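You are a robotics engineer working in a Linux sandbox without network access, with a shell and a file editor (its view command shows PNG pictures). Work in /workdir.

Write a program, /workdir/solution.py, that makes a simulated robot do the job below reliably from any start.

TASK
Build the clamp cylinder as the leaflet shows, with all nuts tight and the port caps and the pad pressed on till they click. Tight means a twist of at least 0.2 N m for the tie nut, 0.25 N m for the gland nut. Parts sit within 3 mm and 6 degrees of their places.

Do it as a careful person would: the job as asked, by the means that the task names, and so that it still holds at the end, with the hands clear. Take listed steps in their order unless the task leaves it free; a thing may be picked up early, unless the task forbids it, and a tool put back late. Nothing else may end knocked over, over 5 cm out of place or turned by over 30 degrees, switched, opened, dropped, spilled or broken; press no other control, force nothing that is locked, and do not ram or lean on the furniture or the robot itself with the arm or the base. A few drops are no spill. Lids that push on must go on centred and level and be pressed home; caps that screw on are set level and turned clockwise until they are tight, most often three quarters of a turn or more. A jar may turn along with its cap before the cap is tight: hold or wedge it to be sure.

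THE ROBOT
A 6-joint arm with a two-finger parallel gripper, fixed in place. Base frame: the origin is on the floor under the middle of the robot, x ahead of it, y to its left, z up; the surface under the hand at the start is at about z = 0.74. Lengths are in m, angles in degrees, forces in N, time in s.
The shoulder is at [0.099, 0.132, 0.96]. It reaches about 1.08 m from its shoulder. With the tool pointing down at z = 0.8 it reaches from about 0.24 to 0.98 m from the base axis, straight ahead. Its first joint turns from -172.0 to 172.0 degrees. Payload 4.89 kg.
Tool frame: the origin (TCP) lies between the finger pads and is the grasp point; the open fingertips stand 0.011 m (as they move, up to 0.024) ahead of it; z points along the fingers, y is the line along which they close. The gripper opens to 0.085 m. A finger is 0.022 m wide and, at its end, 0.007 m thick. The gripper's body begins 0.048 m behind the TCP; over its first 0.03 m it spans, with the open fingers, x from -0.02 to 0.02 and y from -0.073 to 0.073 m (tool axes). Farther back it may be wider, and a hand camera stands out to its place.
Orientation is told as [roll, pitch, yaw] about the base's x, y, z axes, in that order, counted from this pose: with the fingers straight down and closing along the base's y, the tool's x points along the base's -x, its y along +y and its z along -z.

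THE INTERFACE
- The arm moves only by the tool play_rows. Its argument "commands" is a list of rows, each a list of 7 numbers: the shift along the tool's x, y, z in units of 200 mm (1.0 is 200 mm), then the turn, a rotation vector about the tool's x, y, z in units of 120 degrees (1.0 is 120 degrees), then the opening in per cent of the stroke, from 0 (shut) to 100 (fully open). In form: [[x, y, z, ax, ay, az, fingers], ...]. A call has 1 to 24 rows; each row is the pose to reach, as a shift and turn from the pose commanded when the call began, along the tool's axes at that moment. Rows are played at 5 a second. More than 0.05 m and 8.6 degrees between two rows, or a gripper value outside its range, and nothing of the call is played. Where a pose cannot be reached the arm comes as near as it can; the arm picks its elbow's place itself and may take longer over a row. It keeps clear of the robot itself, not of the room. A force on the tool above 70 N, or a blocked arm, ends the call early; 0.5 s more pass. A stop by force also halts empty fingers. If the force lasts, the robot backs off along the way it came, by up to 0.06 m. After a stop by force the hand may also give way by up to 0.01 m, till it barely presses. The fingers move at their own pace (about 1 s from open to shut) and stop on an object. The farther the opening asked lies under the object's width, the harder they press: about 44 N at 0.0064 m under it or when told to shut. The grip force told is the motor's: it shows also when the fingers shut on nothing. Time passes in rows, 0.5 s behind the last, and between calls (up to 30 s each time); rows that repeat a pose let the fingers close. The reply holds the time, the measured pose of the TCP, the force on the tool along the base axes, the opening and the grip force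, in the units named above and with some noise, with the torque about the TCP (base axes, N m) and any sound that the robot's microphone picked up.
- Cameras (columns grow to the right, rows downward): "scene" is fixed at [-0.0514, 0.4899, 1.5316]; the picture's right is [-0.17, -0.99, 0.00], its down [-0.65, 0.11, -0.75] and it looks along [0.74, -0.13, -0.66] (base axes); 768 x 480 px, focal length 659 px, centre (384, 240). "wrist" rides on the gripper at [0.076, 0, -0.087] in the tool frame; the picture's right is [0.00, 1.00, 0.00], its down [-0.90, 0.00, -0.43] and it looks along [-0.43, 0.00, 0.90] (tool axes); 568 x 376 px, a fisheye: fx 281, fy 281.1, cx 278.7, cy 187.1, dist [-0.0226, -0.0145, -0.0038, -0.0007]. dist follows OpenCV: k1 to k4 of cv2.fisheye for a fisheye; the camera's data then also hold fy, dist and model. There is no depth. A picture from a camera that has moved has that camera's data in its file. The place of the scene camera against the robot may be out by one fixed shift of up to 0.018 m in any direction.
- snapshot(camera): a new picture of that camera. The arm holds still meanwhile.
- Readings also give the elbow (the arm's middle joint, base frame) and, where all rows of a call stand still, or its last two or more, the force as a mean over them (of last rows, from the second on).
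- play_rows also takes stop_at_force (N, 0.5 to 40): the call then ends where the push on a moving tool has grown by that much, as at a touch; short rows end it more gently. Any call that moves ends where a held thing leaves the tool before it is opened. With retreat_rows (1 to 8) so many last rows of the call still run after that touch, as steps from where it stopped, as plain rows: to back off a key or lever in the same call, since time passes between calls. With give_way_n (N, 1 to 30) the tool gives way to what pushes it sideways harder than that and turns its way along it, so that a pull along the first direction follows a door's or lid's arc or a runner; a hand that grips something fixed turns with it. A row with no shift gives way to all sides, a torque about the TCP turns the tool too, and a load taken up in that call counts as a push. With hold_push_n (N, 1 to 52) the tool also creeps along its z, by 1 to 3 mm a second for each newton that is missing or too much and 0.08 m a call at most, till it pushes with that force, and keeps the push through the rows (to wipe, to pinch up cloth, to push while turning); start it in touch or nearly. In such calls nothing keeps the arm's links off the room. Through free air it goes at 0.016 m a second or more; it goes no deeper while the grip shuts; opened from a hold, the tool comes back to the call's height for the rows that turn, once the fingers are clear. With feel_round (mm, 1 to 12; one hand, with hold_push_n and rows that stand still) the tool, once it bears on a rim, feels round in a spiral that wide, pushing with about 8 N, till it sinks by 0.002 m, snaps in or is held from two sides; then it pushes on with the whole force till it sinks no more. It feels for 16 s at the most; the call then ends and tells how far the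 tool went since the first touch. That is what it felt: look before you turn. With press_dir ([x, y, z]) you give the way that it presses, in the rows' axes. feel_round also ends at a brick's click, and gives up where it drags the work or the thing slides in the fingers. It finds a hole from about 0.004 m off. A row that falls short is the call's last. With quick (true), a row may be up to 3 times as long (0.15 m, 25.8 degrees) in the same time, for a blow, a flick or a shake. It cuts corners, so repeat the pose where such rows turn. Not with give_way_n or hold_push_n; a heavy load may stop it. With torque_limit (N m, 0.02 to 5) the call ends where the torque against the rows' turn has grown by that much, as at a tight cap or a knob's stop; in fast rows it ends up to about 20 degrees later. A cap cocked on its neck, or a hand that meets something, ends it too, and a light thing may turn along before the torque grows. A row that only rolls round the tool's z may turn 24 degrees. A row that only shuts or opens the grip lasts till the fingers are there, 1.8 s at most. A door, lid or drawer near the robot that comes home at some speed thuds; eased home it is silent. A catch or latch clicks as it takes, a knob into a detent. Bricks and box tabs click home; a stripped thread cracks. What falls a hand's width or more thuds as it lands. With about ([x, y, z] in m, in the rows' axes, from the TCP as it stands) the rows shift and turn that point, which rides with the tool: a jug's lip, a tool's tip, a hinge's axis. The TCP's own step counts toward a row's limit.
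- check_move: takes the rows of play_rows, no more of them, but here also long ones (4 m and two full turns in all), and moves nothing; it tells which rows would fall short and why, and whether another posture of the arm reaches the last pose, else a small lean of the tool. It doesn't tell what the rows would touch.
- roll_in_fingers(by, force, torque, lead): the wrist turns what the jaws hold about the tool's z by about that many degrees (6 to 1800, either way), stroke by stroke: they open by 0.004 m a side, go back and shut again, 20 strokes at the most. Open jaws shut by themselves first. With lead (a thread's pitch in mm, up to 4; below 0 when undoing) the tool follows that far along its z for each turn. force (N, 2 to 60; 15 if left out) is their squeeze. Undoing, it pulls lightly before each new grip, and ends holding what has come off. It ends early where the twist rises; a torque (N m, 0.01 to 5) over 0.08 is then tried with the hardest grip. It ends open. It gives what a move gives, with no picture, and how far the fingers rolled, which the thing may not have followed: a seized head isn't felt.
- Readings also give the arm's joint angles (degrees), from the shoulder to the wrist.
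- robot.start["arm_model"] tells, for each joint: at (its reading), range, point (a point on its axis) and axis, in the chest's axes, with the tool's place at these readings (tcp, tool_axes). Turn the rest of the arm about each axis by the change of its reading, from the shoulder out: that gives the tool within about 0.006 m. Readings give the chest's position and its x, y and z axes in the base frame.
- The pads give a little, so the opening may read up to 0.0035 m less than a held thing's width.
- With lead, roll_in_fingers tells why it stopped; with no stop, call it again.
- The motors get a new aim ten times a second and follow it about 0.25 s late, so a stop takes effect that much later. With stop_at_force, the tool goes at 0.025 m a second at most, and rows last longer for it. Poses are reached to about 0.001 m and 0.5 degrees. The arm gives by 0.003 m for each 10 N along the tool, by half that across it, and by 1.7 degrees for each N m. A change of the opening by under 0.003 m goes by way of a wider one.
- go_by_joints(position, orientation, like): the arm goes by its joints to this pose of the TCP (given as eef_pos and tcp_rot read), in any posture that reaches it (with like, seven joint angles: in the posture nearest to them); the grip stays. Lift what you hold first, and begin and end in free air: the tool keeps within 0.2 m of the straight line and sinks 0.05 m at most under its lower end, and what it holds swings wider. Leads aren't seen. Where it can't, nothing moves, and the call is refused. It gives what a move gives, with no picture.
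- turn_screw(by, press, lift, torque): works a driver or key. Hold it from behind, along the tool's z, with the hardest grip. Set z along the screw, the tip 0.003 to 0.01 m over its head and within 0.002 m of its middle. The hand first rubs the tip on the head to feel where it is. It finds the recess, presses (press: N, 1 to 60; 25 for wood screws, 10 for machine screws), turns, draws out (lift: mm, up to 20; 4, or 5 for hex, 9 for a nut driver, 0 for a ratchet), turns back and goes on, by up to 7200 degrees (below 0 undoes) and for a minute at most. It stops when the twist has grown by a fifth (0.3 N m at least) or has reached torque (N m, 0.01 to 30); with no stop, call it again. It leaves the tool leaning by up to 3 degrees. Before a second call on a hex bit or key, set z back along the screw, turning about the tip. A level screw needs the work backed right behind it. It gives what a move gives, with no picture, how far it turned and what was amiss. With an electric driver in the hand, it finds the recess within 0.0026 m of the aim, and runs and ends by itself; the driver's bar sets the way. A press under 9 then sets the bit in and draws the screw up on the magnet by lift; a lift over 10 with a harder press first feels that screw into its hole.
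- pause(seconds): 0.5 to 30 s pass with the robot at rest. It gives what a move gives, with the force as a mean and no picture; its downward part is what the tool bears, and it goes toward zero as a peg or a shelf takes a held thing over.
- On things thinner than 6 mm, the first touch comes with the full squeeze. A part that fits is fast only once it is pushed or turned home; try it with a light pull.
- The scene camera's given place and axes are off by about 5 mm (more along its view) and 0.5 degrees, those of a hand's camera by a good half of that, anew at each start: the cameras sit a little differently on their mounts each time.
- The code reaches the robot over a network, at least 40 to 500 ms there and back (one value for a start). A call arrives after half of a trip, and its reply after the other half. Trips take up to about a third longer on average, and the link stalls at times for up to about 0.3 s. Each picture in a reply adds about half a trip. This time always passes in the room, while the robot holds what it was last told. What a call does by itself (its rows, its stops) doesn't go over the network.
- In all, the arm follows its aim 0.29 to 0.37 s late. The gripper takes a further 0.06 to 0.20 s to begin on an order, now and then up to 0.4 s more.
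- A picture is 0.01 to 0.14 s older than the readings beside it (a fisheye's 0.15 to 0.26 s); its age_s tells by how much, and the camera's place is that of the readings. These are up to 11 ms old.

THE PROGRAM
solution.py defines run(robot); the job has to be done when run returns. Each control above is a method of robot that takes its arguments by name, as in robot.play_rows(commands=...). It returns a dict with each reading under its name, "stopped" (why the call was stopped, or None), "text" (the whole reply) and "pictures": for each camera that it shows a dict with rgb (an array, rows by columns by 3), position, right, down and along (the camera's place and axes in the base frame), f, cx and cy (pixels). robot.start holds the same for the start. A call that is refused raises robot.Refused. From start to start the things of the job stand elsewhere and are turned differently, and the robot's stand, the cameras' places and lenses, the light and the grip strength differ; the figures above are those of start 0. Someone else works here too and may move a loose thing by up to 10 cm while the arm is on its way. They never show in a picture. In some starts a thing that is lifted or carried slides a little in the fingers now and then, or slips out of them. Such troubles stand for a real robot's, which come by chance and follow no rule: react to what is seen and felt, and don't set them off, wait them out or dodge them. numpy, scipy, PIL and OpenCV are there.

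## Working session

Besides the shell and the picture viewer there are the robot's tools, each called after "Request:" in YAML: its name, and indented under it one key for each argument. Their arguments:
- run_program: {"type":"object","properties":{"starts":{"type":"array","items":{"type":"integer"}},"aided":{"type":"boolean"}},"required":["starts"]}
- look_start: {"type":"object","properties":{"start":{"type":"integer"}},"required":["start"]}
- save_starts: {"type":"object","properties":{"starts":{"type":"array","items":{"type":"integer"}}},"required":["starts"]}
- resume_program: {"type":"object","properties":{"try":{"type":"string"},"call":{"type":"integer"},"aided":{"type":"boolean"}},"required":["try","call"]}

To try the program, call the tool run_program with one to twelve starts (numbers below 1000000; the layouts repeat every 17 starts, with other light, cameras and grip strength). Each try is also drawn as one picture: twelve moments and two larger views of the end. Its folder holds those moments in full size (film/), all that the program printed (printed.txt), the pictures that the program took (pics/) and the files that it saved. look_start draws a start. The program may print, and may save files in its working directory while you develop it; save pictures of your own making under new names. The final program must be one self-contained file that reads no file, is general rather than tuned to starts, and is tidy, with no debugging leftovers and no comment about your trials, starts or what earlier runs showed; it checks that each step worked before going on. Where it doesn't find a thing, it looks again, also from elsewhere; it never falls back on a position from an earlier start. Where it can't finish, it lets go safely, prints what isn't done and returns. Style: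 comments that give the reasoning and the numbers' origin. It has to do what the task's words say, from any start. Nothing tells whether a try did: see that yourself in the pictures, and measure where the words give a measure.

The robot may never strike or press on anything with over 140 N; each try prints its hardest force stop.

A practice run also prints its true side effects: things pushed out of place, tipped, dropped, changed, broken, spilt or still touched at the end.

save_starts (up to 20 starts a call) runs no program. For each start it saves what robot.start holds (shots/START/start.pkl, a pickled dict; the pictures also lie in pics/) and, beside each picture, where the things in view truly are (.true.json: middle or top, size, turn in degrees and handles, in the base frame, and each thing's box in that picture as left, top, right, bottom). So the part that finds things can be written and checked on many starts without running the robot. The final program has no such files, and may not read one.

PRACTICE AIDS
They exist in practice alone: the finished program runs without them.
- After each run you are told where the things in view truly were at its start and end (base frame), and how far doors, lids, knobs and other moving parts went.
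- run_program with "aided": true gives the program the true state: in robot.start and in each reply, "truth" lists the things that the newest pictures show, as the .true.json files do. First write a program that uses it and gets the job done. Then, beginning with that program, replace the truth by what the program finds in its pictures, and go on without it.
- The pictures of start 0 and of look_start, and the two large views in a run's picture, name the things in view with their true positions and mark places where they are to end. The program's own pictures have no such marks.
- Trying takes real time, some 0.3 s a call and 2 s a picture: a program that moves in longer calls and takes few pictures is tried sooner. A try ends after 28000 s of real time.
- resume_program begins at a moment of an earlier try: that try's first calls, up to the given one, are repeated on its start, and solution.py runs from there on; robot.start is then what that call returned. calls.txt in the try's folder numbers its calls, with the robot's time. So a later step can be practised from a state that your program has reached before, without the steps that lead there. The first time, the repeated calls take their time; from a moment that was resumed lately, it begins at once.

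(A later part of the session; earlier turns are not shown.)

```bash
cd /workdir && sed -n 1,330p src/d_job.py
```

```text
# ------------------------------------------------------------------------------------------------ the leaflet

@dataclass(frozen=True)
class Thread:
    pitch: float  # mm
    turn: float   # degrees from the first touch until the nut is tight
    swing: float  # degrees that the hand can roll either way without meeting the piston rod or the wrist's end
    twist: float  # N m that the wrist has to show: what the job asks, and a margin for the sensor's noise


@dataclass(frozen=True, eq=False)
class Place:
    """Where a part belongs; mm and degrees in the base's frame, whose x points to the blue port."""
    kind: Kind
    home: tuple                          # its foot when it is home
    entry: float                         # height at which its foot meets the first thing that it has to fit
    touch: float                         # height at which lowering it ends
    facings: tuple = (0, 90, 180, 270)   # bearings of the hand camera that leave room for the hand
    thread: Thread = None
    clicks: bool = False


# The leaflet's steps, with the heights as they were felt on the parts.  The stop ring is let go just over the
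# barrel and slides down the rod: lower down, the palm would meet the rod's end.
TIE_THREAD, GLAND_THREAD = Thread(1.25, 2240, 60, 0.30), Thread(1.55, 1450, 120, 0.37)
LEAFLET = [[Place(BARREL, (0, 0, 26.3), 31.5, 26.3)],
           [Place(ROD, (0, 0, 31.9), 81, 31.9)],
           [Place(RING, (0, 0, 51.4), 157, 88)],
           [Place(HEAD, (0, 0, 76.9), 101, 77.2)],
           [Place(NUT, (i * TIE, j * TIE, 96.8), 105.5, 104.5, (45 * i * j, 45 * i * j + 180), TIE_THREAD)
            for i, j in CORNERS],
           [Place(BLUE_CAP, (76.2, 0, 29), 36.7, 30.3, (0,), clicks=True),
            Place(RED_CAP, (-76.2, 0, 99.8), 108.3, 101.2, clicks=True)],
           [Place(BUSH, (0, 0, 95.3), 157, 95.3)],
           [Place(WIPER, (0, 0, 119), 157, 119)],
           [Place(GLAND, (0, 0, 104.2), 157, 109.8, thread=GLAND_THREAD)],
           [Place(PAD, (0, 0, 148.4), 157, 149, clicks=True)]]


# ------------------------------------------------------------------------------------------------ grasps

@dataclass(frozen=True)
class Grasp:
    facing: float       # bearing of the hand camera from the fingers
    lean: float = 0.0   # of the hand towards that bearing
    shift: float = 0.0  # of the fingers towards that bearing, away from the part's middle
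    right: float = 0.0  # lean that is taken back before the part is set down again, which turns it over

    @property
    def axes(self):
        return turn(Z * (self.facing + np.pi)) @ DOWN @ turn(Y * -self.lean)

    def width(self, part):
        """Of the part between the fingers, which may take a lying one by its ends."""
        return part.kind.height if abs(self.axes[:, 1] @ part.pose.R[:, 2]) > 0.7 else part.kind.width

    def on(self, part):
        """The tool's pose on the part."""
        kind, ground = part.kind, part.ground
        # A leaning finger's lower corner (11 mm from its middle) has to stay over the ground, or the head's plate.
        least = (kind.tips if kind is HEAD else 3 * MM) + 11 * MM * abs(np.sin(self.lean))
        wanted = kind.tips if part.standing else part.middle[2] - ground[2] - 10 * MM
        # Leaning fingers reach past the middle, but so little that the part is the lower when it is turned over.
        past = min(0.75 * kind.waist, 11 * MM) * np.sin(self.lean)
        tips = ground + Z * max(least, wanted) + heading(self.facing) * (self.shift - past)
        return Pose(tips - self.axes[:, 2] * tip_reach(self.width(part)), self.axes)


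# The widest leans, a quarter turn apart: the camera on one side and its housing on the other clear the bench by 25 mm.
FORWARD, BACKWARD = 43 * DEG, -47 * DEG


def ways_to_take(part):
    """Groups of grasps, the most useful first: those that right a fallen part, then those that only move it."""
    facings = ALL_ROUND
    if part.lying:
        top = bearing(part.pose.R[:, 2])
        yield [Grasp(top, FORWARD, right=part.tilt), Grasp(top + np.pi, BACKWARD, right=-part.tilt)]
        facings = top + np.add.outer([0, 90, 180, 270], [0, -12, 12]).ravel() * DEG
    elif not part.standing:
        yield [Grasp(facing, lean, right=np.sign(lean) * np.pi / 2)
               for facing, lean in product(facings, (FORWARD, BACKWARD))]
    for shifts, lean in product(([0], [-6 * MM, 6 * MM]), np.array([0, 12, 20, 27, 34, 41]) * DEG):
        yield [Grasp(*way) for way in product(facings, {lean, -lean}, shifts)]


# ------------------------------------------------------------------------------------------------ the job

BENCH_Z = 0.74
HOVER = 60 * MM     # over a grasp: the fingertips clear every part, and the camera sees the one below them
OVERLOOK = 0.195    # height of the TCP over the bench at which the fingertips clear the finished cylinder
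CONVINCING = 0.3    # see agreement()
TRIES = 8


class Job:
    def __init__(self, robot):
        self.robot = robot
        self.arm = Arm(robot)
        self.mount = Pose(np.zeros(3), np.eye(3))
        self.base = self.bench = None
        self.loose = []    # parts on the bench
        self.placed = {}   # the part at each place that is done
        self.held = None   # the part in the fingers, in the tool frame
        self.let_go = {}   # the end of the last stroke on each nut, see on_nut()
        self.surveys = 0

    @property
    def mounted(self):
        return [self.base, *self.placed.values()]

    @property
    def bodies(self):
        return self.loose + self.mounted

    @property
    def carried(self):
        return Body(self.held.kind, self.arm.pose @ self.held.pose)

    def height(self, body):
        """Of its foot over the bench, in mm."""
        return self.base.pose.local(body.pose.p)[2] / MM

    def at(self, place, height=None):
        """The part on its place, at home or at this height.  The head's port points away from the base's."""
        foot = np.r_[place.home[:2], place.home[2] if height is None else height] * MM
        return Body(place.kind, self.base.pose @ upright(foot, np.pi))

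    # ---- looking

    def look(self, camera='wrist'):
        picture = self.robot.snapshot(camera=camera)['pictures'][camera]
        return View(picture, self.arm.gap, self.mount) if camera == 'wrist' else View(picture)

    def viewpoint(self, target, roll, height, lean=0.0, ahead=20 * DEG):
        """A pose with the TCP at this height in which the camera sees the target so far ahead of the tool's axis."""
        pose = self.arm.rolled(target, -Z, roll)
        pose = Pose(pose.p, pose.R @ turn(Y * -lean))
        ray = pose.R @ turn(Y * -ahead) @ Z
        eye = pose.R @ CAMERA.p
        return self.within_reach(Pose(target + ray * (height + eye[2] - target[2]) / ray[2] - eye, pose.R))

    def within_reach(self, pose):
        """The pose, moved towards the middle of the arm's reach (0.55 m from the shoulder) as far as needed."""
        for _ in range(60):
            if self.arm.links(pose) is not None:
                break
            out = (pose.p - self.arm.shoulder) * [1, 1, 0]
            pose = pose.shifted(10 * MM * unit(out) * np.sign(0.55 - np.linalg.norm(out)))
        return pose

    def base_sightings(self):
        """Where the base may be: as the scene camera shows it, or else as the hand camera does on a sweep."""
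        scene = self.look('scene')
        middle = scene.on_level(scene.centre, BENCH_Z)
        yield from find_standing([scene], BASE, middle, 0.45, count=6)[:2]
        for shift in sorted(lattice(X, Y, 0.25, 0.25), key=np.linalg.norm):
            pose = self.viewpoint(middle + shift, 0, BENCH_Z + 0.3, ahead=12 * DEG)
            self.arm.play(self.arm.line(self.arm.aim, pose) + [pose], STROKE)  # falling short does no harm here
            yield from find_standing([self.look()], BASE, middle + shift, 0.25, count=6)[:1]

    def find_base(self):
        """Finds the base, and calibrates the hand camera on it from four sides."""
        for rough in self.base_sightings():
            poses = [self.viewpoint(rough.pose.p + Z * 0.04, roll * DEG, BENCH_Z + 0.175, lean * DEG)
                     for roll, lean in ((-120, 0), (-40, 15), (40, -15), (120, 0))]
            above = poses[0].shifted(Z * 0.125)
            self.arm.go(above, opening=STROKE)
            found = find_standing([self.look()], BASE, rough.pose.p, 0.06, count=3)
            if not found or found[0].score < CONVINCING:
                continue
            views = []
            for pose in poses:
                self.arm.go(pose)
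                views.append(self.look())
            mount, base = calibrate(views, found[0])
            note('base', mm(base.pose.p), round(rough.score, 2), round(found[0].score, 2), round(base.score, 2))
            if base.score > CONVINCING:
                self.mount, self.base, self.bench = mount, base, Bench(base.pose.p)
                self.bench.learn(views, [base])
                return
            self.arm.go(above)
        raise Trouble('the base is nowhere to be seen')

    def survey(self):
        """Finds the parts on the bench from four places over it.  The next survey looks from another side."""
        side = bearing(self.base.pose.R[:, 1]) + (0, 60, -60)[self.surveys % 3] * DEG
        self.surveys += 1
        views = []
        for x, y in ((-0.22, -0.03), (-0.22, 0.2), (0.22, 0.2), (0.22, -0.03)):
            target = self.base.pose.world([x, y, 0])
            roll = wrap(bearing(self.arm.rolled(target, -Z, 0).R[:, 0]) - side)
            self.travel(self.viewpoint(target, roll, BENCH_Z + 0.3, ahead=12 * DEG), STROKE)
            views.append(self.look())
        wanted = Counter(place.kind for step in LEAFLET for place in step if place not in self.placed)
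        found = [body for kind in wanted
                 for body in find_standing(views, kind, self.base.pose.world([0, 0.07, 0]), 0.5, self.mounted)]
        self.loose = []
        for body in sorted(found, key=lambda body: -body.score):
            apart = all(np.linalg.norm(body.pose.p - other.pose.p) > 20 * MM for other in self.bodies)
            if body.score > CONVINCING and wanted[body.kind] and apart:
                wanted[body.kind] -= 1
                self.loose.append(body)
        note('survey', [(b.kind.name, round(float(b.score), 2)) for b in self.loose][-2:], 'missing', [k.name for k in +wanted])
        self.bench.learn(views, self.bodies)

    def confirm(self, part, leeway):
        """Looks whether a part is still where it was seen, and notes its place more exactly."""
        views = [self.look()]
        near = best_shift(views, part, lattice(X, Y, 8 * MM, MM), self.bodies)
        others = [body for body in self.bodies if body is not part]
        seen = fit(views, near, (3, 3, 0, 0, 0, 5), others)
        note('confirm', part.kind.name, mm(seen.pose.p - part.pose.p), round(seen.score, 2), round(colour_share(views, seen, others), 2))
        if (seen.score < CONVINCING or colour_share(views, seen, others) < 0.3
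                or np.linalg.norm(seen.middle - part.middle) > leeway):
            raise Trouble('it is no longer where it was seen')
        part.pose = seen.pose

    def find_at(self, place):
        """The part, if it is seen at its place or anywhere on the way down to it."""
        over = Grasp(self.facing(place)).on(self.at(place))
        self.travel(over.shifted(Z * (self.base.pose.p[2] + OVERLOOK - over.p[2])))
        views = [self.look()]
        others = [self.base] + [body for where, body in self.placed.items() if where is not place]
        doubt = (1.5, 1.5, 2, 0, 0, 0 if place.kind.round else 2)
        part = fit(views, self.at(place), doubt, others)
        if part.score < 0.4:
            on_the_way = max((self.at(place, z) for z in np.arange(place.home[2], place.entry + 2, 1.5)),
                             key=lambda body: agreement(views, body, others))
            part = max(part, fit(views, on_the_way, doubt, others), key=lambda body: body.score)
        note('find_at', place.kind.name, mm(self.base.pose.local(part.pose.p)), round(part.score, 2), round(colour_share(views, part, others), 2))
        return part if part.score > CONVINCING else None

    def is_home(self, part, place):
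        """Within 2.5 mm: the job allows 3, and the pictures are good to about 1."""
        return part is not None and np.linalg.norm(part.pose.p - self.at(place).pose.p) < 2.5 * MM

    # ---- carrying

    def room(self, pose, opening, held=None, aloft=False):
        """The margin that the arm, the hand and a held part keep from all things at this pose; -1 out of reach."""
        links = self.arm.links(pose)
        if links is None:
            return -1
        points = [links, pose.world(hand_points(round(opening, 3)))]
        if held:
            points.append((pose @ held.pose).world(edge_points(held.kind, 5 * MM)[0]))
        return self.bench.room(np.vstack(points), aloft)

    def travel(self, goal, opening=None):
        """Up, across on the lowest level that is clear, and down to the goal."""
        start = self.arm.aim
        if np.linalg.norm((goal.p - start.p)[:2]) < 5 * MM and np.linalg.norm(turn_of(start.R.T @ goal.R)) < 5 * DEG:
            return self.arm.go(goal, opening=opening)
        width = self.arm.gap if opening is None else opening
        self.bench.build(self.bodies)
        for level in np.arange(max(start.p[2], goal.p[2]), max(start.p[2], goal.p[2], BENCH_Z + 0.35) + MM, 10 * MM):
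            a, b = (self.within_reach(pose.shifted(Z * (level - pose.p[2]))) for pose in (start, goal))
            if all(self.room(pose, width, self.held, True) >= 12 * MM for pose in self.arm.line(a, b, 15 * MM)):
                break
        if np.linalg.norm(a.p - start.p) > MM:
            self.arm.go(a)
        self.arm.go(*[b] * int(np.linalg.norm(b.p - goal.p) > MM), goal, opening=opening)

    def facing(self, place):
        """The bearing of the camera at this place that keeps the wrist nearest to the middle of its range."""
        facings = bearing(self.base.pose.R[:, 0]) + np.array(place.facings) * DEG
        return min(facings, key=lambda facing: abs(self.arm.roll(Grasp(facing).on(self.at(place)))))

    def room_for(self, grasp, part, spare):
        """The margin of this grasp with the fingers so much wider than the part; -1 out of reach."""
        pose, opening = grasp.on(part), grasp.width(part) + spare
        if opening > STROKE or self.arm.links(pose.shifted(Z * HOVER)) is None:
            return -1
        return self.room(pose, opening)

    def plan_grasp(self, part, place):
        """The most useful grasp that there is room for, with the widest margins and the least roll, and its opening."""
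        self.bench.build([body for body in self.bodies if body is not part])
        for grasps in ways_to_take(part):
            options = []
            for grasp, spare in product(grasps, (16 * MM, 8 * MM)):
                room, pose = self.room_for(grasp, part, spare), grasp.on(part)
                merit = min(room / MM, 12.5) + spare / MM / 4 - 1.5 * abs(self.arm.roll(pose))
                if not part.kind.round and not grasp.lean:
                    # The head goes on in one way only, and hangs level if the fingers close in line with its port.
                    if abs(self.arm.roll(self.at(place).pose @ part.pose.inverse() @ pose)) > ROLL_LIMIT - 15 * DEG:
                        continue
                    merit += 4 * abs(pose.R[:, 1] @ part.pose.R[:, 0])
                if room > 0:
                    options.append((merit, grasp, grasp.width(part) + spare))
            if options:
                return max(options, key=lambda option: option[0])[1:]
        raise Trouble('there is no room for the fingers')

    def close_on(self, part, grasp):
        """From over the part: feels down round it, makes sure that it is between the fingers, and grips it."""
        pose = grasp.on(part)
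        self.arm.go_exactly(pose.shifted(Z * (self.arm.aim.p[2] - pose.p[2] - 8 * MM)))
        if self.arm.feel(pose.p - self.arm.aim.p, 5, 4.5 * MM):
            raise Trouble('the fingers met something on the way down')
        self.confirm(part, 3.5 * MM)
        self.arm.grip(0)
        # The pads give, so the gap may read up to 3.5 mm under the part's width.
        if not -4.5 * MM < self.arm.gap - grasp.width(part) < 2.5 * MM:
            raise Trouble(f'the fingers shut to {self.arm.gap / MM:.0f} mm')
        self.arm.bite = self.arm.gap
        # The fingers centre what they grip, and square up what lies askew.
        askew = wrap(4 * (grasp.facing - bearing(part.pose.R[:, 2]))) / 4 if part.lying else 0
        self.held = Body(part.kind, self.arm.pose.inverse() @ part.pose.turned(Z * askew, part.middle))
        self.held.pose = self.held.pose.shifted(-Y * self.held.middle[1])

    def take(self, place):
        """Picks up a part for this place, upright and from straight above; it may have to be moved or righted first."""
        for _ in range(2 * TRIES):
            parts = [body for body in self.loose if body.kind is place.kind]
            try:
                if not parts:
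                    raise Trouble('it is not to be seen on the bench')
                part = min(parts, key=lambda body: body.tilt + np.linalg.norm(body.pose.p - self.arm.shoulder))
                grasp, opening = self.plan_grasp(part, place)
                note('grasp', part.kind.name, round(part.tilt / DEG), [round(a / DEG) for a in (grasp.facing, grasp.lean, grasp.right)], grasp.shift)
                self.travel(grasp.on(part).shifted(Z * HOVER), opening)
                self.confirm(part, 7 * MM)
                self.close_on(part, grasp)
                self.loose.remove(part)
                if part.standing and grasp == Grasp(grasp.facing):
                    return
```

```bash
cd /workdir && sed -n 330,600p src/d_job.py; cat dev/wrap.py dev/full.py dev/lib.py dev/ed.py dev/odd.py dev/s.sh
```

```text
                    return
                self.set_down(grasp.lean - grasp.right)
            except Trouble as trouble:
                print(f'{place.kind.name}: {trouble}; looking again')
                note('TROUBLE', trouble)
                self.release(place.kind)
                self.survey()
        raise Failure(f'the {place.kind.name} could not be picked up')

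    def free_spot(self, lean):
        """The tool's pose, at this lean, on the nearest spot where the held part can be taken well again."""
        kind, now = self.held.kind, self.carried
        self.bench.build(self.bodies)
        spots = np.r_[now.middle[:2], self.base.pose.p[2]] + lattice(X, Y, 0.42, 15 * MM)
        ring = np.vstack([heading(ALL_ROUND) * r * (kind.width / 2 + 22 * MM) for r in (0.3, 0.65, 1)])
        facings = sorted(bearing(self.arm.aim.R[:, 0]) + wrap(2 * ALL_ROUND[:12]), key=lambda facing: -heading(facing) @ self.arm.aim.R[:, 0])
        for spot in sorted(spots, key=lambda spot: np.linalg.norm(spot - now.middle)):
            if self.bench.room(spot + ring) < 12 * MM:
                continue
            for facing in facings:
                goal = Pose(spot, Grasp(facing, lean).axes)
                goal = goal.shifted(spot - Body(kind, goal @ self.held.pose).ground)
                part = Body(kind, goal @ self.held.pose)
                if (self.arm.links(goal.shifted(Z * HOVER)) is not None
                        and self.room(goal, self.arm.gap + 10 * MM, self.held) >= 7 * MM
                        and any(self.room_for(grasp, part, 16 * MM) >= 7 * MM for grasp in next(ways_to_take(part)))):
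                    return goal
        raise Trouble('there is no free spot to set it down')

    def set_down(self, lean=0.0):
        self.travel(self.free_spot(lean).shifted(Z * 20 * MM))
        self.arm.feel(-Z * 26 * MM, 4, 2 * MM)
        part = self.carried
        tilt = min(np.array(part.kind.rests) * DEG, key=lambda tilt: abs(tilt - part.tilt))
        yaw = bearing(part.pose.R[:, 2 if part.lying else 0])
        self.loose.append(resting(part.kind, np.r_[part.middle[:2], self.base.pose.p[2]], tilt, yaw))
        self.release(part.kind)

    def release(self, kind):
        """Opens the fingers round a part of this kind, and lifts them off it."""
        self.held = None
        if self.arm.opening < kind.width + 5 * MM:
            self.arm.grip(kind.width + 10 * MM)
        if self.arm.aim.p[2] < BENCH_Z + 0.25:
            self.arm.go(self.within_reach(self.arm.aim.shifted(Z * (kind.height - kind.tips + 20 * MM))))

    def sits_well(self, bumped):
        """Looks how the part sits in the fingers.  In free air it can only have slid down them, which is allowed for
        while they still hold 4.5 mm of it.  A bump may have pushed it across, and that looks the same to the camera."""
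        views, axes, part = [self.look()], self.arm.pose.R, self.carried
        near = best_shift(views, part, np.arange(-6, 20)[:, None] * MM * axes[:, 2], self.bodies)
        seen = fit(views, near, (0.5, 1, 4, 0, 0, 3), self.bodies, axes)
        slid = (seen.pose.p - part.pose.p) @ axes[:, 2]
        note('in hand', mm((seen.pose.p - part.pose.p) @ axes), round(seen.score, 2))
        most = 2 * MM if bumped else part.kind.height - part.kind.tips - 4.5 * MM
        if seen.score < 0.8 * CONVINCING or not -2 * MM < slid < most:
            return False
        if abs(slid) < 1.5 * MM:  # within the fit's own scatter
            seen.pose = seen.pose.shifted(-slid * axes[:, 2])
        self.held = Body(part.kind, self.arm.pose.inverse() @ seen.pose)
        return True

    def first_facing(self, place):
        """A nut is put on with the wrist rolled back, ready for the first stroke."""
        return self.facing(place) + (place.thread.swing * DEG if place.thread else 0)

    def holding_at(self, place, height):
        """The tool's pose that has the held part on its place at this height."""
        goal = self.at(place, height).pose
        tool = goal @ self.held.pose.inverse()
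        if place.kind.round:
            tool = tool.turned(Z * (self.first_facing(place) - bearing(tool.R[:, 0])), goal.p)
        return tool

    def bring(self, place, bumped):
        """Carries the held part to just over its place."""
        self.travel(self.holding_at(place, place.entry + 16))
        if not self.sits_well(bumped):
            self.set_down()
            raise Trouble('it has slid in the fingers')
        self.arm.go_exactly(self.holding_at(place, place.entry + 4))

    # ---- fitting

    def lower(self, place):
        """Lowers the held part till it bears.  If it stops on a rim, feels round for the way in."""
        end = place.touch - (0 if place.kind is RING else 7)
        for feel_round in (False, True):
            if feel_round:
                self.arm.play([self.arm.aim] * 2, hold_push_n=10, feel_round=3)
            self.arm.feel(Z * (end - self.height(self.carried)) * MM, 6)
            if self.height(self.carried) < place.touch + 2.5:
                return
        raise Trouble(f'it sticks {self.height(self.carried) - place.touch:.0f} mm too high')

    def is_fast(self):
        """Whether the held part stands a light pull."""
        self.arm.relax()
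        fast = self.arm.feel(Z * 5 * MM, 4, 0.7 * MM)
        self.arm.relax()
        return fast

    def press(self, place):
        """Presses till it clicks.  The arm gives, so that each 4 mm add about 7 N."""
        self.arm.sounds = ''
        self.lower(place)
        for _ in range(5):
            if 'snap' in self.arm.sounds:
                break
            self.arm.feel(-Z * 4 * MM, 15, 0.5 * MM)
        if 'snap' not in self.arm.sounds and not self.is_fast():
            raise Trouble('it does not click')
        self.arm.relax()

    def on_nut(self, place, left, rolled):
        """The tool on a nut that has so many degrees left to go, rolled to one end of its swing (-1 or 1)."""
        nut = self.at(place, place.home[2] + place.thread.pitch * max(left, 0) / 360)
        return Grasp(self.facing(place) - rolled * place.thread.swing * DEG).on(nut)

    def screw(self, place):
        """Starts a nut on its thread, and runs it down to a good half turn short of its seat."""
        thread, wide = place.thread, place.kind.width + 7 * MM
        stroke = 2 * thread.swing
        self.lower(place)
        self.arm.relax()
        self.arm.feel(-Z * 2 * MM, 10, MM)
        start, axis = self.arm.aim, self.carried.pose.p
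        poses = [start.turned(-Z * angle * DEG, axis) for angle in np.arange(8, stroke + 1, 8)]
        if self.arm.play(poses + poses[-1:], torque_limit=0.15):
            self.arm.go(start)
            raise Trouble('it binds at the start of its thread')
        if not self.is_fast():
            raise Trouble('its thread has not caught')
        left = min(thread.turn - stroke, (self.height(self.carried) - place.home[2]) / thread.pitch * 360)
        self.held = None
        self.arm.grip(wide)
        self.arm.go_exactly(self.on_nut(place, left, 1))
        while left - stroke > 200:
            # A light grip (2 to 3 mm under the width) would slip before the thread came to harm.
            self.arm.regrip(self.on_nut(place, left - stroke / 2, -1), wide, place.kind.width - 4 * MM)
            if self.arm.roll_by(stroke * DEG, 23.9 * DEG, torque_limit=0.15):
                break
            left -= stroke

    def install(self, place):
        """Puts a part on its place, whatever happens to it on the way."""
        stuck = None
        for _ in range(2 * TRIES):
            fixed = not (place.thread or place.clicks)
            try:
                if stuck:
                    grasp = Grasp(self.first_facing(place))
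                    self.travel(grasp.on(stuck).shifted(Z * HOVER), place.kind.width + 10 * MM)
                    self.close_on(stuck, grasp)
                else:
                    bumped = bool(self.held)
                    if not self.held:
                        self.take(place)
                    self.bring(place, bumped)
                (self.screw if place.thread else self.press if place.clicks else self.lower)(place)
                fixed = True
            except Trouble as trouble:
                print(f'{place.kind.name}: {trouble}')
                note('TROUBLE', trouble)
                stuck = None
                if self.lift_off(place):
                    continue
            self.release(place.kind)
            stuck = self.find_at(place)
            if fixed and stuck and (place.thread or self.is_home(stuck, place)):
                self.placed[place] = self.at(place)
                return
            if not stuck:
                self.survey()
        raise Failure(f'the {place.kind.name} would not go on')

    def lift_off(self, place):
        """After a trouble: whether the part is still in the fingers, and has come up clear of its place."""
        if not self.held:
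            return False
        try:
            self.arm.play([self.arm.aim] * 2)
            rise = place.entry + 10 - self.height(self.carried)
            return rise < 0 or not self.arm.feel(Z * rise * MM, 12, 3 * MM)
        except Trouble:
            return False

    def do_up(self, place, twist):
        """Turns a nut on slowly till the wrist shows this twist, and returns by how many degrees."""
        wide, swing_, turned = place.kind.width + 7 * MM, place.thread.swing * DEG, 0.0
        # The fingers slip round a nut till they lie on two of its flats.  Taking it again where they were let go
        # makes the angle the nut's own.
        rolled = self.let_go.get(place, -1)
        grasp = self.on_nut(place, 100, rolled)
        self.travel(grasp.shifted(Z * (place.kind.height + 12 * MM)), wide)
        self.arm.go_exactly(grasp.shifted(Z * (place.kind.height + 2 * MM)))
        if self.arm.feel(grasp.p - self.arm.aim.p, 6, 3 * MM):
            raise Trouble('the fingers met something on the way down')
        while turned < place.thread.turn * DEG:
            self.arm.regrip(grasp, wide, 0)
            if abs(self.arm.gap - place.kind.width) > 4 * MM:
                raise Trouble('it is not between the fingers')
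            # The arm follows 0.3 s late: at 1.5 degrees a row it goes on by only 2 degrees after a stop.
            tight = self.arm.roll_by((1 - rolled) * swing_, 1.5 * DEG, torque_limit=twist) and self.hold_twist(twist)
            stroke = self.arm.roll(self.arm.pose) - self.arm.roll(grasp)
            turned += stroke
            if tight:
                self.let_go[place] = np.clip(rolled + (stroke - 5 * DEG) / swing_, -1, 0.95)  # 5: the pads' give
                self.release(place.kind)
                note('did up', round(turned / DEG, 1))
                return turned / DEG
            rolled, grasp = -1, self.on_nut(place, 100, -1)
        raise Trouble('it turns on and on')

    def hold_twist(self, twist):
        """After a stop the wrist springs back; turns on in small steps till it shows the twist at rest."""
        for _ in range(15):
            self.arm.roll_by(0.6 * DEG, 0.3 * DEG)
            if self.arm.reading['ft_torque'][2] > twist:
                return True
        return False

    def tighten(self, places):
        """Snug first, so that the head stays level; then round after round till no nut turns any further."""
        twist = places[0].thread.twist
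        for round_ in range(TRIES):
            try:
                turns = [self.do_up(place, twist if round_ else twist / 2) for place in places]
                if round_ and max(turns) < 18:
                    break
            except Trouble as trouble:
                print(f'{places[0].kind.name}: {trouble}')
                note('TROUBLE', trouble)
                self.release(places[0].kind)
        else:
            raise Failure(f'a {places[0].kind.name} does not get tight')
        for place in places:
            if not self.is_home(self.find_at(place), place):
                raise Failure(f'a {place.kind.name} is tight before it is home')

    def build(self):
        self.find_base()
        self.survey()
        for step in LEAFLET:
            for place in step:
                self.install(place)
            if step[0].thread:
                self.tighten(step)


# ---- development harness (not part of the final program)
import pickle, time, os, sys
REC = None
class Rec:
    def __init__(s, robot):
        global REC
        REC = s
        s.r = robot; s.start = robot.start; s.Refused = robot.Refused; s.n = 0; s.np = 0; s.cap = 2000; s.log = open('log.pkl', 'wb'); s.truth = None; s.f = open('trace.txt', 'w'); s.t0 = time.time(); s.t = robot.start.get('t', 0); s.last = {k: v for k, v in s.start.items() if k not in ('pictures', 'truth')}; s.job = None
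    def __getattr__(s, name):
        def f(**kw):
            if s.t > s.cap: raise Failure('dev time cap')
            r = getattr(s.r, name)(**kw); s.n += 1
            if name == 'snapshot':
                print(s.n, 'snap', s.np, file=s.f, flush=True); s.keep(dict(pic=r['pictures'][kw['camera']], n=s.n, read=s.last, truth=r.get('truth'), state=state_of(s.job) if s.job and s.job.base else None))
            else:
                s.last = {k: v for k, v in r.items() if k not in ('pictures', 'truth')}; s.t = r.get('t', s.t)
                known = ('t:', 'eef_pos', 'tcp_rot', 'force:', 'mean force', 'ft_torque', 'finger_gap', 'gripper_force', 'joint angles', 'elbow', 'joints allow', 'chest')
                extra = ' | '.join(l for l in r['text'].splitlines() if not l.startswith(known))
                extra = extra.replace('the force on the tool changed by as much as was asked', 'FORCE').split("; the commanded pose now lies")[0] + ''.join(' | ' + l for l in r['text'].splitlines() if 'sound' in l)
                o = ' '.join(f'{k[:9]}={v}' for k, v in kw.items() if k != 'commands')
                j = s.job; p = np.array(r['eef_pos'])
                if j and j.base:
                    ro, pi, ya = np.array(r['tcp_rot']) * DEG
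                    tool = Pose(p, turn(Z * ya) @ turn(Y * pi) @ turn(X * ro) @ DOWN)
                    p = ('foot', mm(j.base.pose.local((tool @ j.held.pose).p))) if j.held else ('tcp', mm(j.base.pose.local(p)))
                    F, T = (np.round(np.array(v) @ j.base.pose.R, 2).tolist() for v in (r.get('mean force', r.get('force')), r['ft_torque']))
                    F = np.round(F, 1).tolist()
                else: p = ('', mm(p)); F = T = ''
                print(s.n, 't%.0f/%.0f' % (s.t, time.time() - s.t0), name[:4], len(kw.get('commands', [])), o, *p, r.get('tcp_rot'), 'F', F, 'T', T, 'g', mm(r.get('finger_gap')), round(r.get('gripper_force')), extra, file=s.f, flush=True)
            return r
        return f
    def keep(s, d):
        pickle.dump(d, s.log); s.log.flush(); s.np += 1
        if d['truth'] and s.job and s.job.base:
            s.truth = d['truth']
def note(*a):
    print('   #', *a, file=REC.f, flush=True)
def mm(v): return np.round(np.asarray(v) * 1000, 1).tolist()
def pack(b): return b and (b.kind.name, b.pose.p.copy(), b.pose.R.copy(), b.score)
def unpack(t): return t and Body({k.name: k for k in PARTS + [BASE]}[t[0]], Pose(t[1], t[2]), t[3])
def state_of(j):
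    return dict(mount=(j.mount.p, j.mount.R), loose=[pack(b) for b in j.loose], mounted=[pack(b) for b in j.mounted], held=pack(j.held))
def true_nuts(j,tag=''):
    j.robot.snapshot(camera='wrist'); T=j.robot.truth
    t=min((t for t in T if 'nut' in t['name']),key=lambda t:np.linalg.norm((t['centre']-j.arm.pose.p)[:2]))
    note('true',tag,t['yaw'],t['centre'][2],'tool',j.arm.reading['tcp_rot'][2],'T',j.arm.reading['ft_torque'][2],'gap',mm(j.arm.gap))
class Dev(Job):
    def hold_twist(self,twist):
        true_nuts(self,'stop'); r=Job.hold_twist(self,twist); true_nuts(self,'held %s'%r); return r
def strip(j):
    for place in (LEAFLET[4][0], LEAFLET[8][0]):
        note('STRIP TEST', place.kind.name)
        wide=place.kind.width+7*MM; grasp=j.on_nut(place,0,-1)
        j.travel(grasp.shifted(Z*0.06),wide); j.arm.go_exactly(grasp.shifted(Z*0.03)); j.arm.go_exactly(grasp); j.arm.grip(0); j.arm.sounds=''
        for k in range(30):
            j.arm.roll_by(1*DEG if k<10 else 3*DEG,0.5*DEG); true_nuts(j,'strip')
            if j.arm.sounds: break
        j.release(place.kind); j.find_at(place)
def run(robot):
    r=Rec(robot); j=Dev(r); r.job=j
    try:
        j.build(); print('DONE', round(r.t), 's', r.n, 'calls')
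        if os.getcwd().endswith(('start3','start4','start6','start8')): strip(j)
    except (Trouble, Failure) as e:
        print('FAILED',e); r.cap=1e9; j.look(); j.look('scene')
import glob,pickle,time,json,sys
exec(''.join(open(f).read() for f in sorted(glob.glob('/workdir/src/*.py'))))
def mm(v): return np.round(np.asarray(v) * 1000, 1).tolist()
class Fake:
    def __init__(s,n=0): s.start=pickle.load(open(f'/workdir/shots/{n}/start.pkl','rb'))
def note(*a): print('   #',*a)
def load(run):
    L=[]; f=open(glob.glob(f'/workdir/runs/{run}/log.pkl')[0],'rb')
    while True:
        try: L.append(pickle.load(f))
        except EOFError: break
    return L[0] if isinstance(L[0],list) else L
KINDS={k.name:k for k in PARTS+[BASE]}; KINDS['x']=NUT
def unpack(t): return t and Body(KINDS[t[0]], Pose(t[1], t[2]), t[3])
def view_of(e,mount=None): return View(e['pic'],e['read']['finger_gap'],mount or Pose(*e['state']['mount']))
def job_at(L,i,n):
    """A Job as it was at picture i (bench map from all high pictures before)."""
    j=Job(Fake(n)); st=L[i]['state']; j.mount=Pose(*st['mount']); j.loose=[unpack(t) for t in st['loose']]
    m=[unpack(t) for t in st['mounted']]; j.base=m[0]; j.placed=dict(zip([p for s in LEAFLET for p in s],m[1:])); j.held=unpack(st['held'])
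    j.bench=Bench(j.base.pose.p); j.bench.learn([view_of(e,j.mount) for e in L[2:10]],[j.base]+[unpack(t) for t in L[10]['state']['loose']])
    return j
A,B,C,D=('/workdir/src/'+n for n in ('a_shapes.py','b_vision.py','c_arm.py','d_job.py'))
def sub(path, old, new):
    s=open(path).read(); assert s.count(old)==1, (s.count(old), old); open(path,'w').write(s.replace(old,new))
def block(path,start,end,new):
    s=open(path).read(); assert s.count(start)==1,(s.count(start),start); i=s.index(start); j=s.index(end,i) if end else len(s); open(path,'w').write(s[:i]+new+s[j:])
exec(open('/workdir/dev/lib.py').read())
ims=[]
for run,n,i0 in [('015_start4',4,121),('015_start4',4,125),('015_start4',4,129),('015_start6',6,39),('015_start6',6,58),('015_start15',15,53),('015_start15',15,57),('015_start15',15,61)]:
    L=load(run); j=job_at(L,i0+4,n); views=[view_of(L[i]) for i in range(i0,i0+4)]
    T=[t['centre'] for i in range(i0,i0+4) for t in L[i]['truth'] if t['tilt']>30]
    S=j.bench.odd_spots(views,'steel',j.bodies); print(run,i0,T[:1] and mm(j.base.pose.local(T[0]))[:2],[mm(j.base.pose.local(s))[:2] for s in S[:5]])
    im=np.dstack([(j.bench.heights>0)*120,(j.bench.heights>0)*60,(j.bench.merit*600).clip(0,255)]).astype(np.uint8); cv2.circle(im,tuple(j.bench.cells(np.array(T[0])).tolist()),10,(0,255,0)); ims.append(cv2.resize(im,(320,320),interpolation=cv2.INTER_AREA))
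cv2.imwrite('/workdir/v/a.png',np.vstack([np.hstack(ims[:4]),np.hstack(ims[4:])]))
short(){ sed -E 's/stopped in row ([0-9]+): /r\1 /; s/the twist at the wrist rose to the torque asked for/TWIST/; s/fingers rolled/rolled/; s/ \| strokes//; s/; the commanded pose is now the measured one//' | cut -c1-${1:-230}; }
```

View /workdir/start0/pics/000_scene.png

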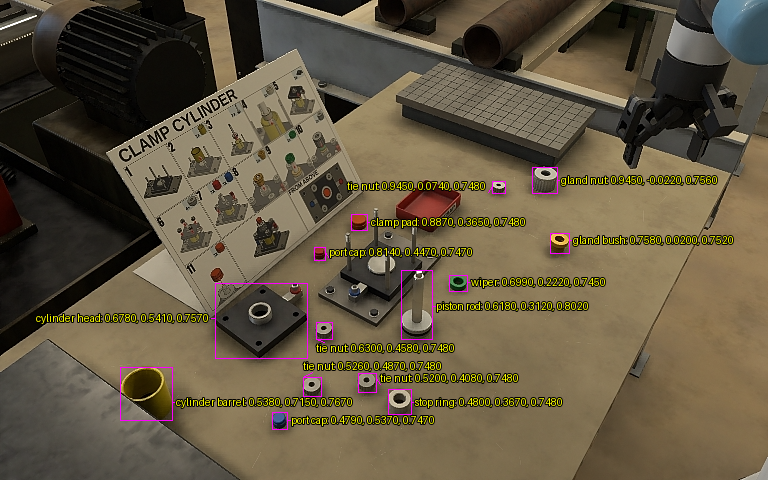

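```bash
cd /workdir && cat dev/flip.py dev/idt.py dev/plan.py; ls runs | tail -30
```

```text
NAMES={'barrel':'cylinder barrel','head':'cylinder head','blue port cap':'port cap','red port cap':'port cap'}
class Dev(Job):
    def true_of(self,part):
        c=[t for t in self.robot.truth if t['name']==NAMES.get(part.kind.name,part.kind.name)]
        return min(c,key=lambda t:np.linalg.norm(t['centre']-part.middle)) if c else None
    def confirm(self,part,leeway):
        if part.standing:
            Job.confirm(self,part,leeway); note('true tilt',self.true_of(part)['tilt']); return
        self.look(); t=self.true_of(part)
        if t is None: note('not in view'); return
        d=(t['centre']-part.pose.world(Z*part.kind.height/2))*[1,1,0]
        note('truth',part.kind.name,mm(d),'tilt',t['tilt'],'believed',round(part.tilt/DEG),'yaw',t['yaw'],round(bearing(part.pose.R[:,2])/DEG),'z',t['centre'][2],t['size'])
        part.pose=part.pose.shifted(d)
    def photos(self,part,tag):
        note('PHOTOS',tag,part.kind.name,'from',self.robot.np)
        for roll,lean in ((-120,10),(-40,0),(40,15),(120,0)):
            pose=self.viewpoint(part.middle,roll*DEG,BENCH_Z+0.065+(0.06 if part.kind is ROD and part.standing else 0),lean*DEG,ahead=25*DEG)
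            self.bench.build(self.bodies)
            for _ in range(20):
                if self.room(pose,STROKE)>=12*MM: break
                pose=self.within_reach(pose.shifted(Z*0.01))
            self.travel(pose,STROKE); self.confirm(part,0.05)
    def tip(self,part,grasps):
        self.bench.build([b for b in self.bodies if b is not part])
        g=max(grasps,key=lambda g:min(self.room_for(g,part,16*MM)/MM,12.5)-abs(self.arm.roll(g.on(part))))
        note('TIP',part.kind.name,round(g.lean/DEG),self.room_for(g,part,16*MM))
        if self.room_for(g,part,16*MM)<=0: raise Trouble('no room to tip')
        self.travel(g.on(part).shifted(Z*HOVER),g.width(part)+16*MM); self.confirm(part,7*MM); self.close_on(part,g); self.loose.remove(part)
        self.set_down(g.lean-g.right); return self.loose[-1]
def run(robot):
    r=Rec(robot); j=Dev(r); r.job=j; n=int(os.getcwd().split('start')[-1])
    kinds={1:[NUT,RED_CAP,GLAND],2:[BUSH,PAD,WIPER],11:[BARREL,ROD,RING,BLUE_CAP],14:[WIPER,NUT,BUSH]}[n]
    j.find_base(); j.survey()
    for kind in kinds:
        try:
            part=min((b for b in j.loose if b.kind is kind),key=lambda b:np.linalg.norm(b.pose.p[:2]))
            if kind is ROD:
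                old=Grasp.on; Grasp.on=lambda s,p:old(s,p).shifted(-Z*0.04*p.standing)
                try: part=j.tip(part,[Grasp(f,l,right=np.sign(l)*100*DEG) for f in ALL_ROUND for l in (-57*DEG,)])
                finally: Grasp.on=old
            else: part=j.tip(part,[Grasp(f,l,right=np.sign(l)*90*DEG) for f in ALL_ROUND for l in (FORWARD,BACKWARD)])
            j.photos(part,'lying')
            if kind not in (ROD,BARREL):
                top=bearing(part.pose.R[:,2]); rests=kind.rests; object.__setattr__(kind,'rests',(0,90,180))
                part=j.tip(part,[Grasp(top+np.pi,FORWARD,right=np.pi-part.tilt),Grasp(top,BACKWARD,right=part.tilt-np.pi)])
                j.photos(part,'upside down')
            others=[b for b in j.loose if b.kind is kind and b is not part]
            for b in others: b.kind=Kind('x','steel',kind.solids)
            j.take(Place(kind,(0,0,0),0,0)); note('TAKEN',j.sits_well(False)); j.set_down(); print(kind.name,'ok',round(r.t))
            for b in others: b.kind=kind
        except (Trouble,Failure) as e:
            print(kind.name,'FAILED',e); note('FAILED',e); j.release(kind); j.survey()
exec(open('/workdir/dev/lib.py').read())
NAMES={'barrel':'cylinder barrel','head':'cylinder head','blue port cap':'port cap','red port cap':'port cap'}
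for run,i0,kind,yaw in [('016_start14',37,NUT,0),('016_start14',31,NUT,180),('016_start1',12,NUT,30),('016_start1',22,RED_CAP,-105),('016_start11',40,BLUE_CAP,-60),('016_start1',38,GLAND,0),('016_start1',32,GLAND,60),('016_start2',12,BUSH,165),('016_start14',50,BUSH,-30),('016_start14',12,WIPER,-30),('016_start11',12,BARREL,-120),('016_start11',23,ROD,-90)]:
    L=load(run); views=[view_of(L[i]) for i in (i0,i0+2,i0+3)]; e=L[i0]
    t=max((t for t in e['truth'] if t['name']==NAMES.get(kind.name,kind.name)),key=lambda t:t['tilt'])
    others=[unpack(t) for t in e['state']['mounted']]; g=np.r_[t['centre'][:2],others[0].pose.p[2]]+[0.006,-0.005,0]; t0=time.time()
    b=identify(views,kind,g,others); print('true',t['tilt'],yaw,'err',mm(b.pose.world(Z*kind.height/2)-t['centre']),'colour',round(colour_share(views,b),2),round(time.time()-t0,1),'s')
exec(open('/workdir/dev/lib.py').read())
rng=np.random.default_rng(int(sys.argv[1]))
class Arm2(Arm):
    pose=property(lambda s:s.aim)
def hold(j,part,g):
    j.arm.aim=g.on(part); P=j.arm.aim; j.held=Body(part.kind,P.inverse()@part.pose)
    j.arm.__class__=Arm2; j.arm.reading=dict(j.arm.reading,finger_gap=g.width(part))
for run,n,i in [a.split(':') for a in sys.argv[2:]]:
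    L=load(run); j=job_at(L,int(i),int(n)); loose0=list(j.loose); stats=Counter(); t0=time.time(); bad=[]
    for k in range(25):
        kind=[NUT,NUT,BLUE_CAP,BUSH,GLAND,PAD,RING][rng.integers(7)]
        j.loose=list(loose0); j.held=None; j.bench.build(j.bodies)
        while True:
            g=j.base.pose.world([rng.uniform(-.3,.3),rng.uniform(-.17,.15),0]); part=resting(kind,g,rng.choice(kind.rests)*DEG,rng.uniform(0,6.28))
            pts=part.pose.world(edge_points(kind,3*MM)[0]); x,y=j.bench.cells(pts).T
            er=cv2.erode(j.bench.layers[0],disc(1))
            if (er[y,x]==0).all() and np.hypot(*g[:2])<1.08: break
        start=(kind.name,mm(j.base.pose.local(g))[:2],round(part.tilt/DEG),round(float(np.hypot(*g[:2])),2)); steps=[]
        try:
            for s in range(6):
                j.loose=loose0+[part]; j.held=None
                gr,o=j.plan_grasp(part,None); steps.append((round(gr.lean/DEG),round(gr.right/DEG),round(gr.shift/MM)))
                if part.standing and gr==Grasp(gr.facing): break
                j.loose=list(loose0); hold(j,part,gr); goal=j.free_spot(gr.lean-gr.right); part=Body(kind,goal@j.held.pose)
            stats[len(steps)]+=1
        except Trouble as e: stats['fail']+=1; bad.append((start,steps,str(e)[:20]))
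    print(run,dict(stats),round(time.time()-t0),'s',*bad,sep='\n   ')
007_start0
008_start0
009_start0
010_start0
011_start0
011_start1
011_start2
011_start5
012_start2
013_start2
014_start3
014_start4
014_start6
014_start7
014_start8
014_start9
015_start10
015_start11
015_start12
015_start13
015_start14
015_start15
015_start3
015_start4
015_start6
015_start8
016_start1
016_start11
016_start14
016_start2
```

```bash
cd /workdir && python3 dev/odd.py
```

```text
   # odd steel [0.71, 0.54, 0.49, 0.45, 0.44, 0.37, 0.35, 0.34]
015_start4 121 [-191.1, -157.8] [[-182.2, -162.9], [438.1, -289.1], [-457.0, -248.4], [-222.5, 17.1], [227.8, -162.0]]
   # odd steel [0.8, 0.59, 0.58, 0.57, 0.51, 0.47, 0.4, 0.39]
015_start4 125 [-191.1, -157.8] [[-189.7, -160.4], [270.6, -287.0], [268.2, -359.5], [-471.9, -278.4], [-474.3, -328.5]]
   # odd steel [0.75, 0.6, 0.6, 0.58, 0.46, 0.4, 0.4, 0.39]
015_start4 129 [-191.1, -157.8] [[-189.7, -162.9], [458.2, -339.1], [-221.8, -370.4], [-281.9, -283.1], [230.3, -164.5]]
   # odd steel [0.73, 0.7, 0.7, 0.69, 0.63, 0.51, 0.46, 0.45]
015_start6 39 [35.2, 127.6] [[-155.5, -174.5], [-218.6, -374.4], [-70.5, -187.3], [44.4, -202.6], [-459.7, 103.8]]
   # odd steel [0.75, 0.72, 0.69, 0.61, 0.58, 0.56, 0.52, 0.5]
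015_start6 58 [35.2, 127.6] [[-150.5, -174.6], [258.9, -358.3], [-80.5, -179.8], [-231.1, -384.3], [44.4, -200.1]]
   # odd steel [0.65, 0.61, 0.59, 0.59, 0.5, 0.49, 0.46, 0.39]
015_start15 53 [8.5, -84.9] [[3.3, -95.5], [-454.8, -251.9], [442.2, 115.8], [439.6, -285.5], [-191.6, -356.7]]
   # odd steel [0.75, 0.68, 0.59, 0.55, 0.55, 0.55, 0.47, 0.41]
015_start15 57 [8.5, -84.9] [[283.9, -370.0], [8.7, -86.6], [-195.2, -363.8], [-182.4, -167.6], [440.4, 117.5]]
   # odd steel [0.74, 0.61, 0.61, 0.54, 0.47, 0.44, 0.44, 0.42]
015_start15 61 [8.5, -84.9] [[6.9, -88.4], [460.7, -338.6], [-200.5, -369.1], [-281.7, -301.7], [-461.2, 112.3]]
```

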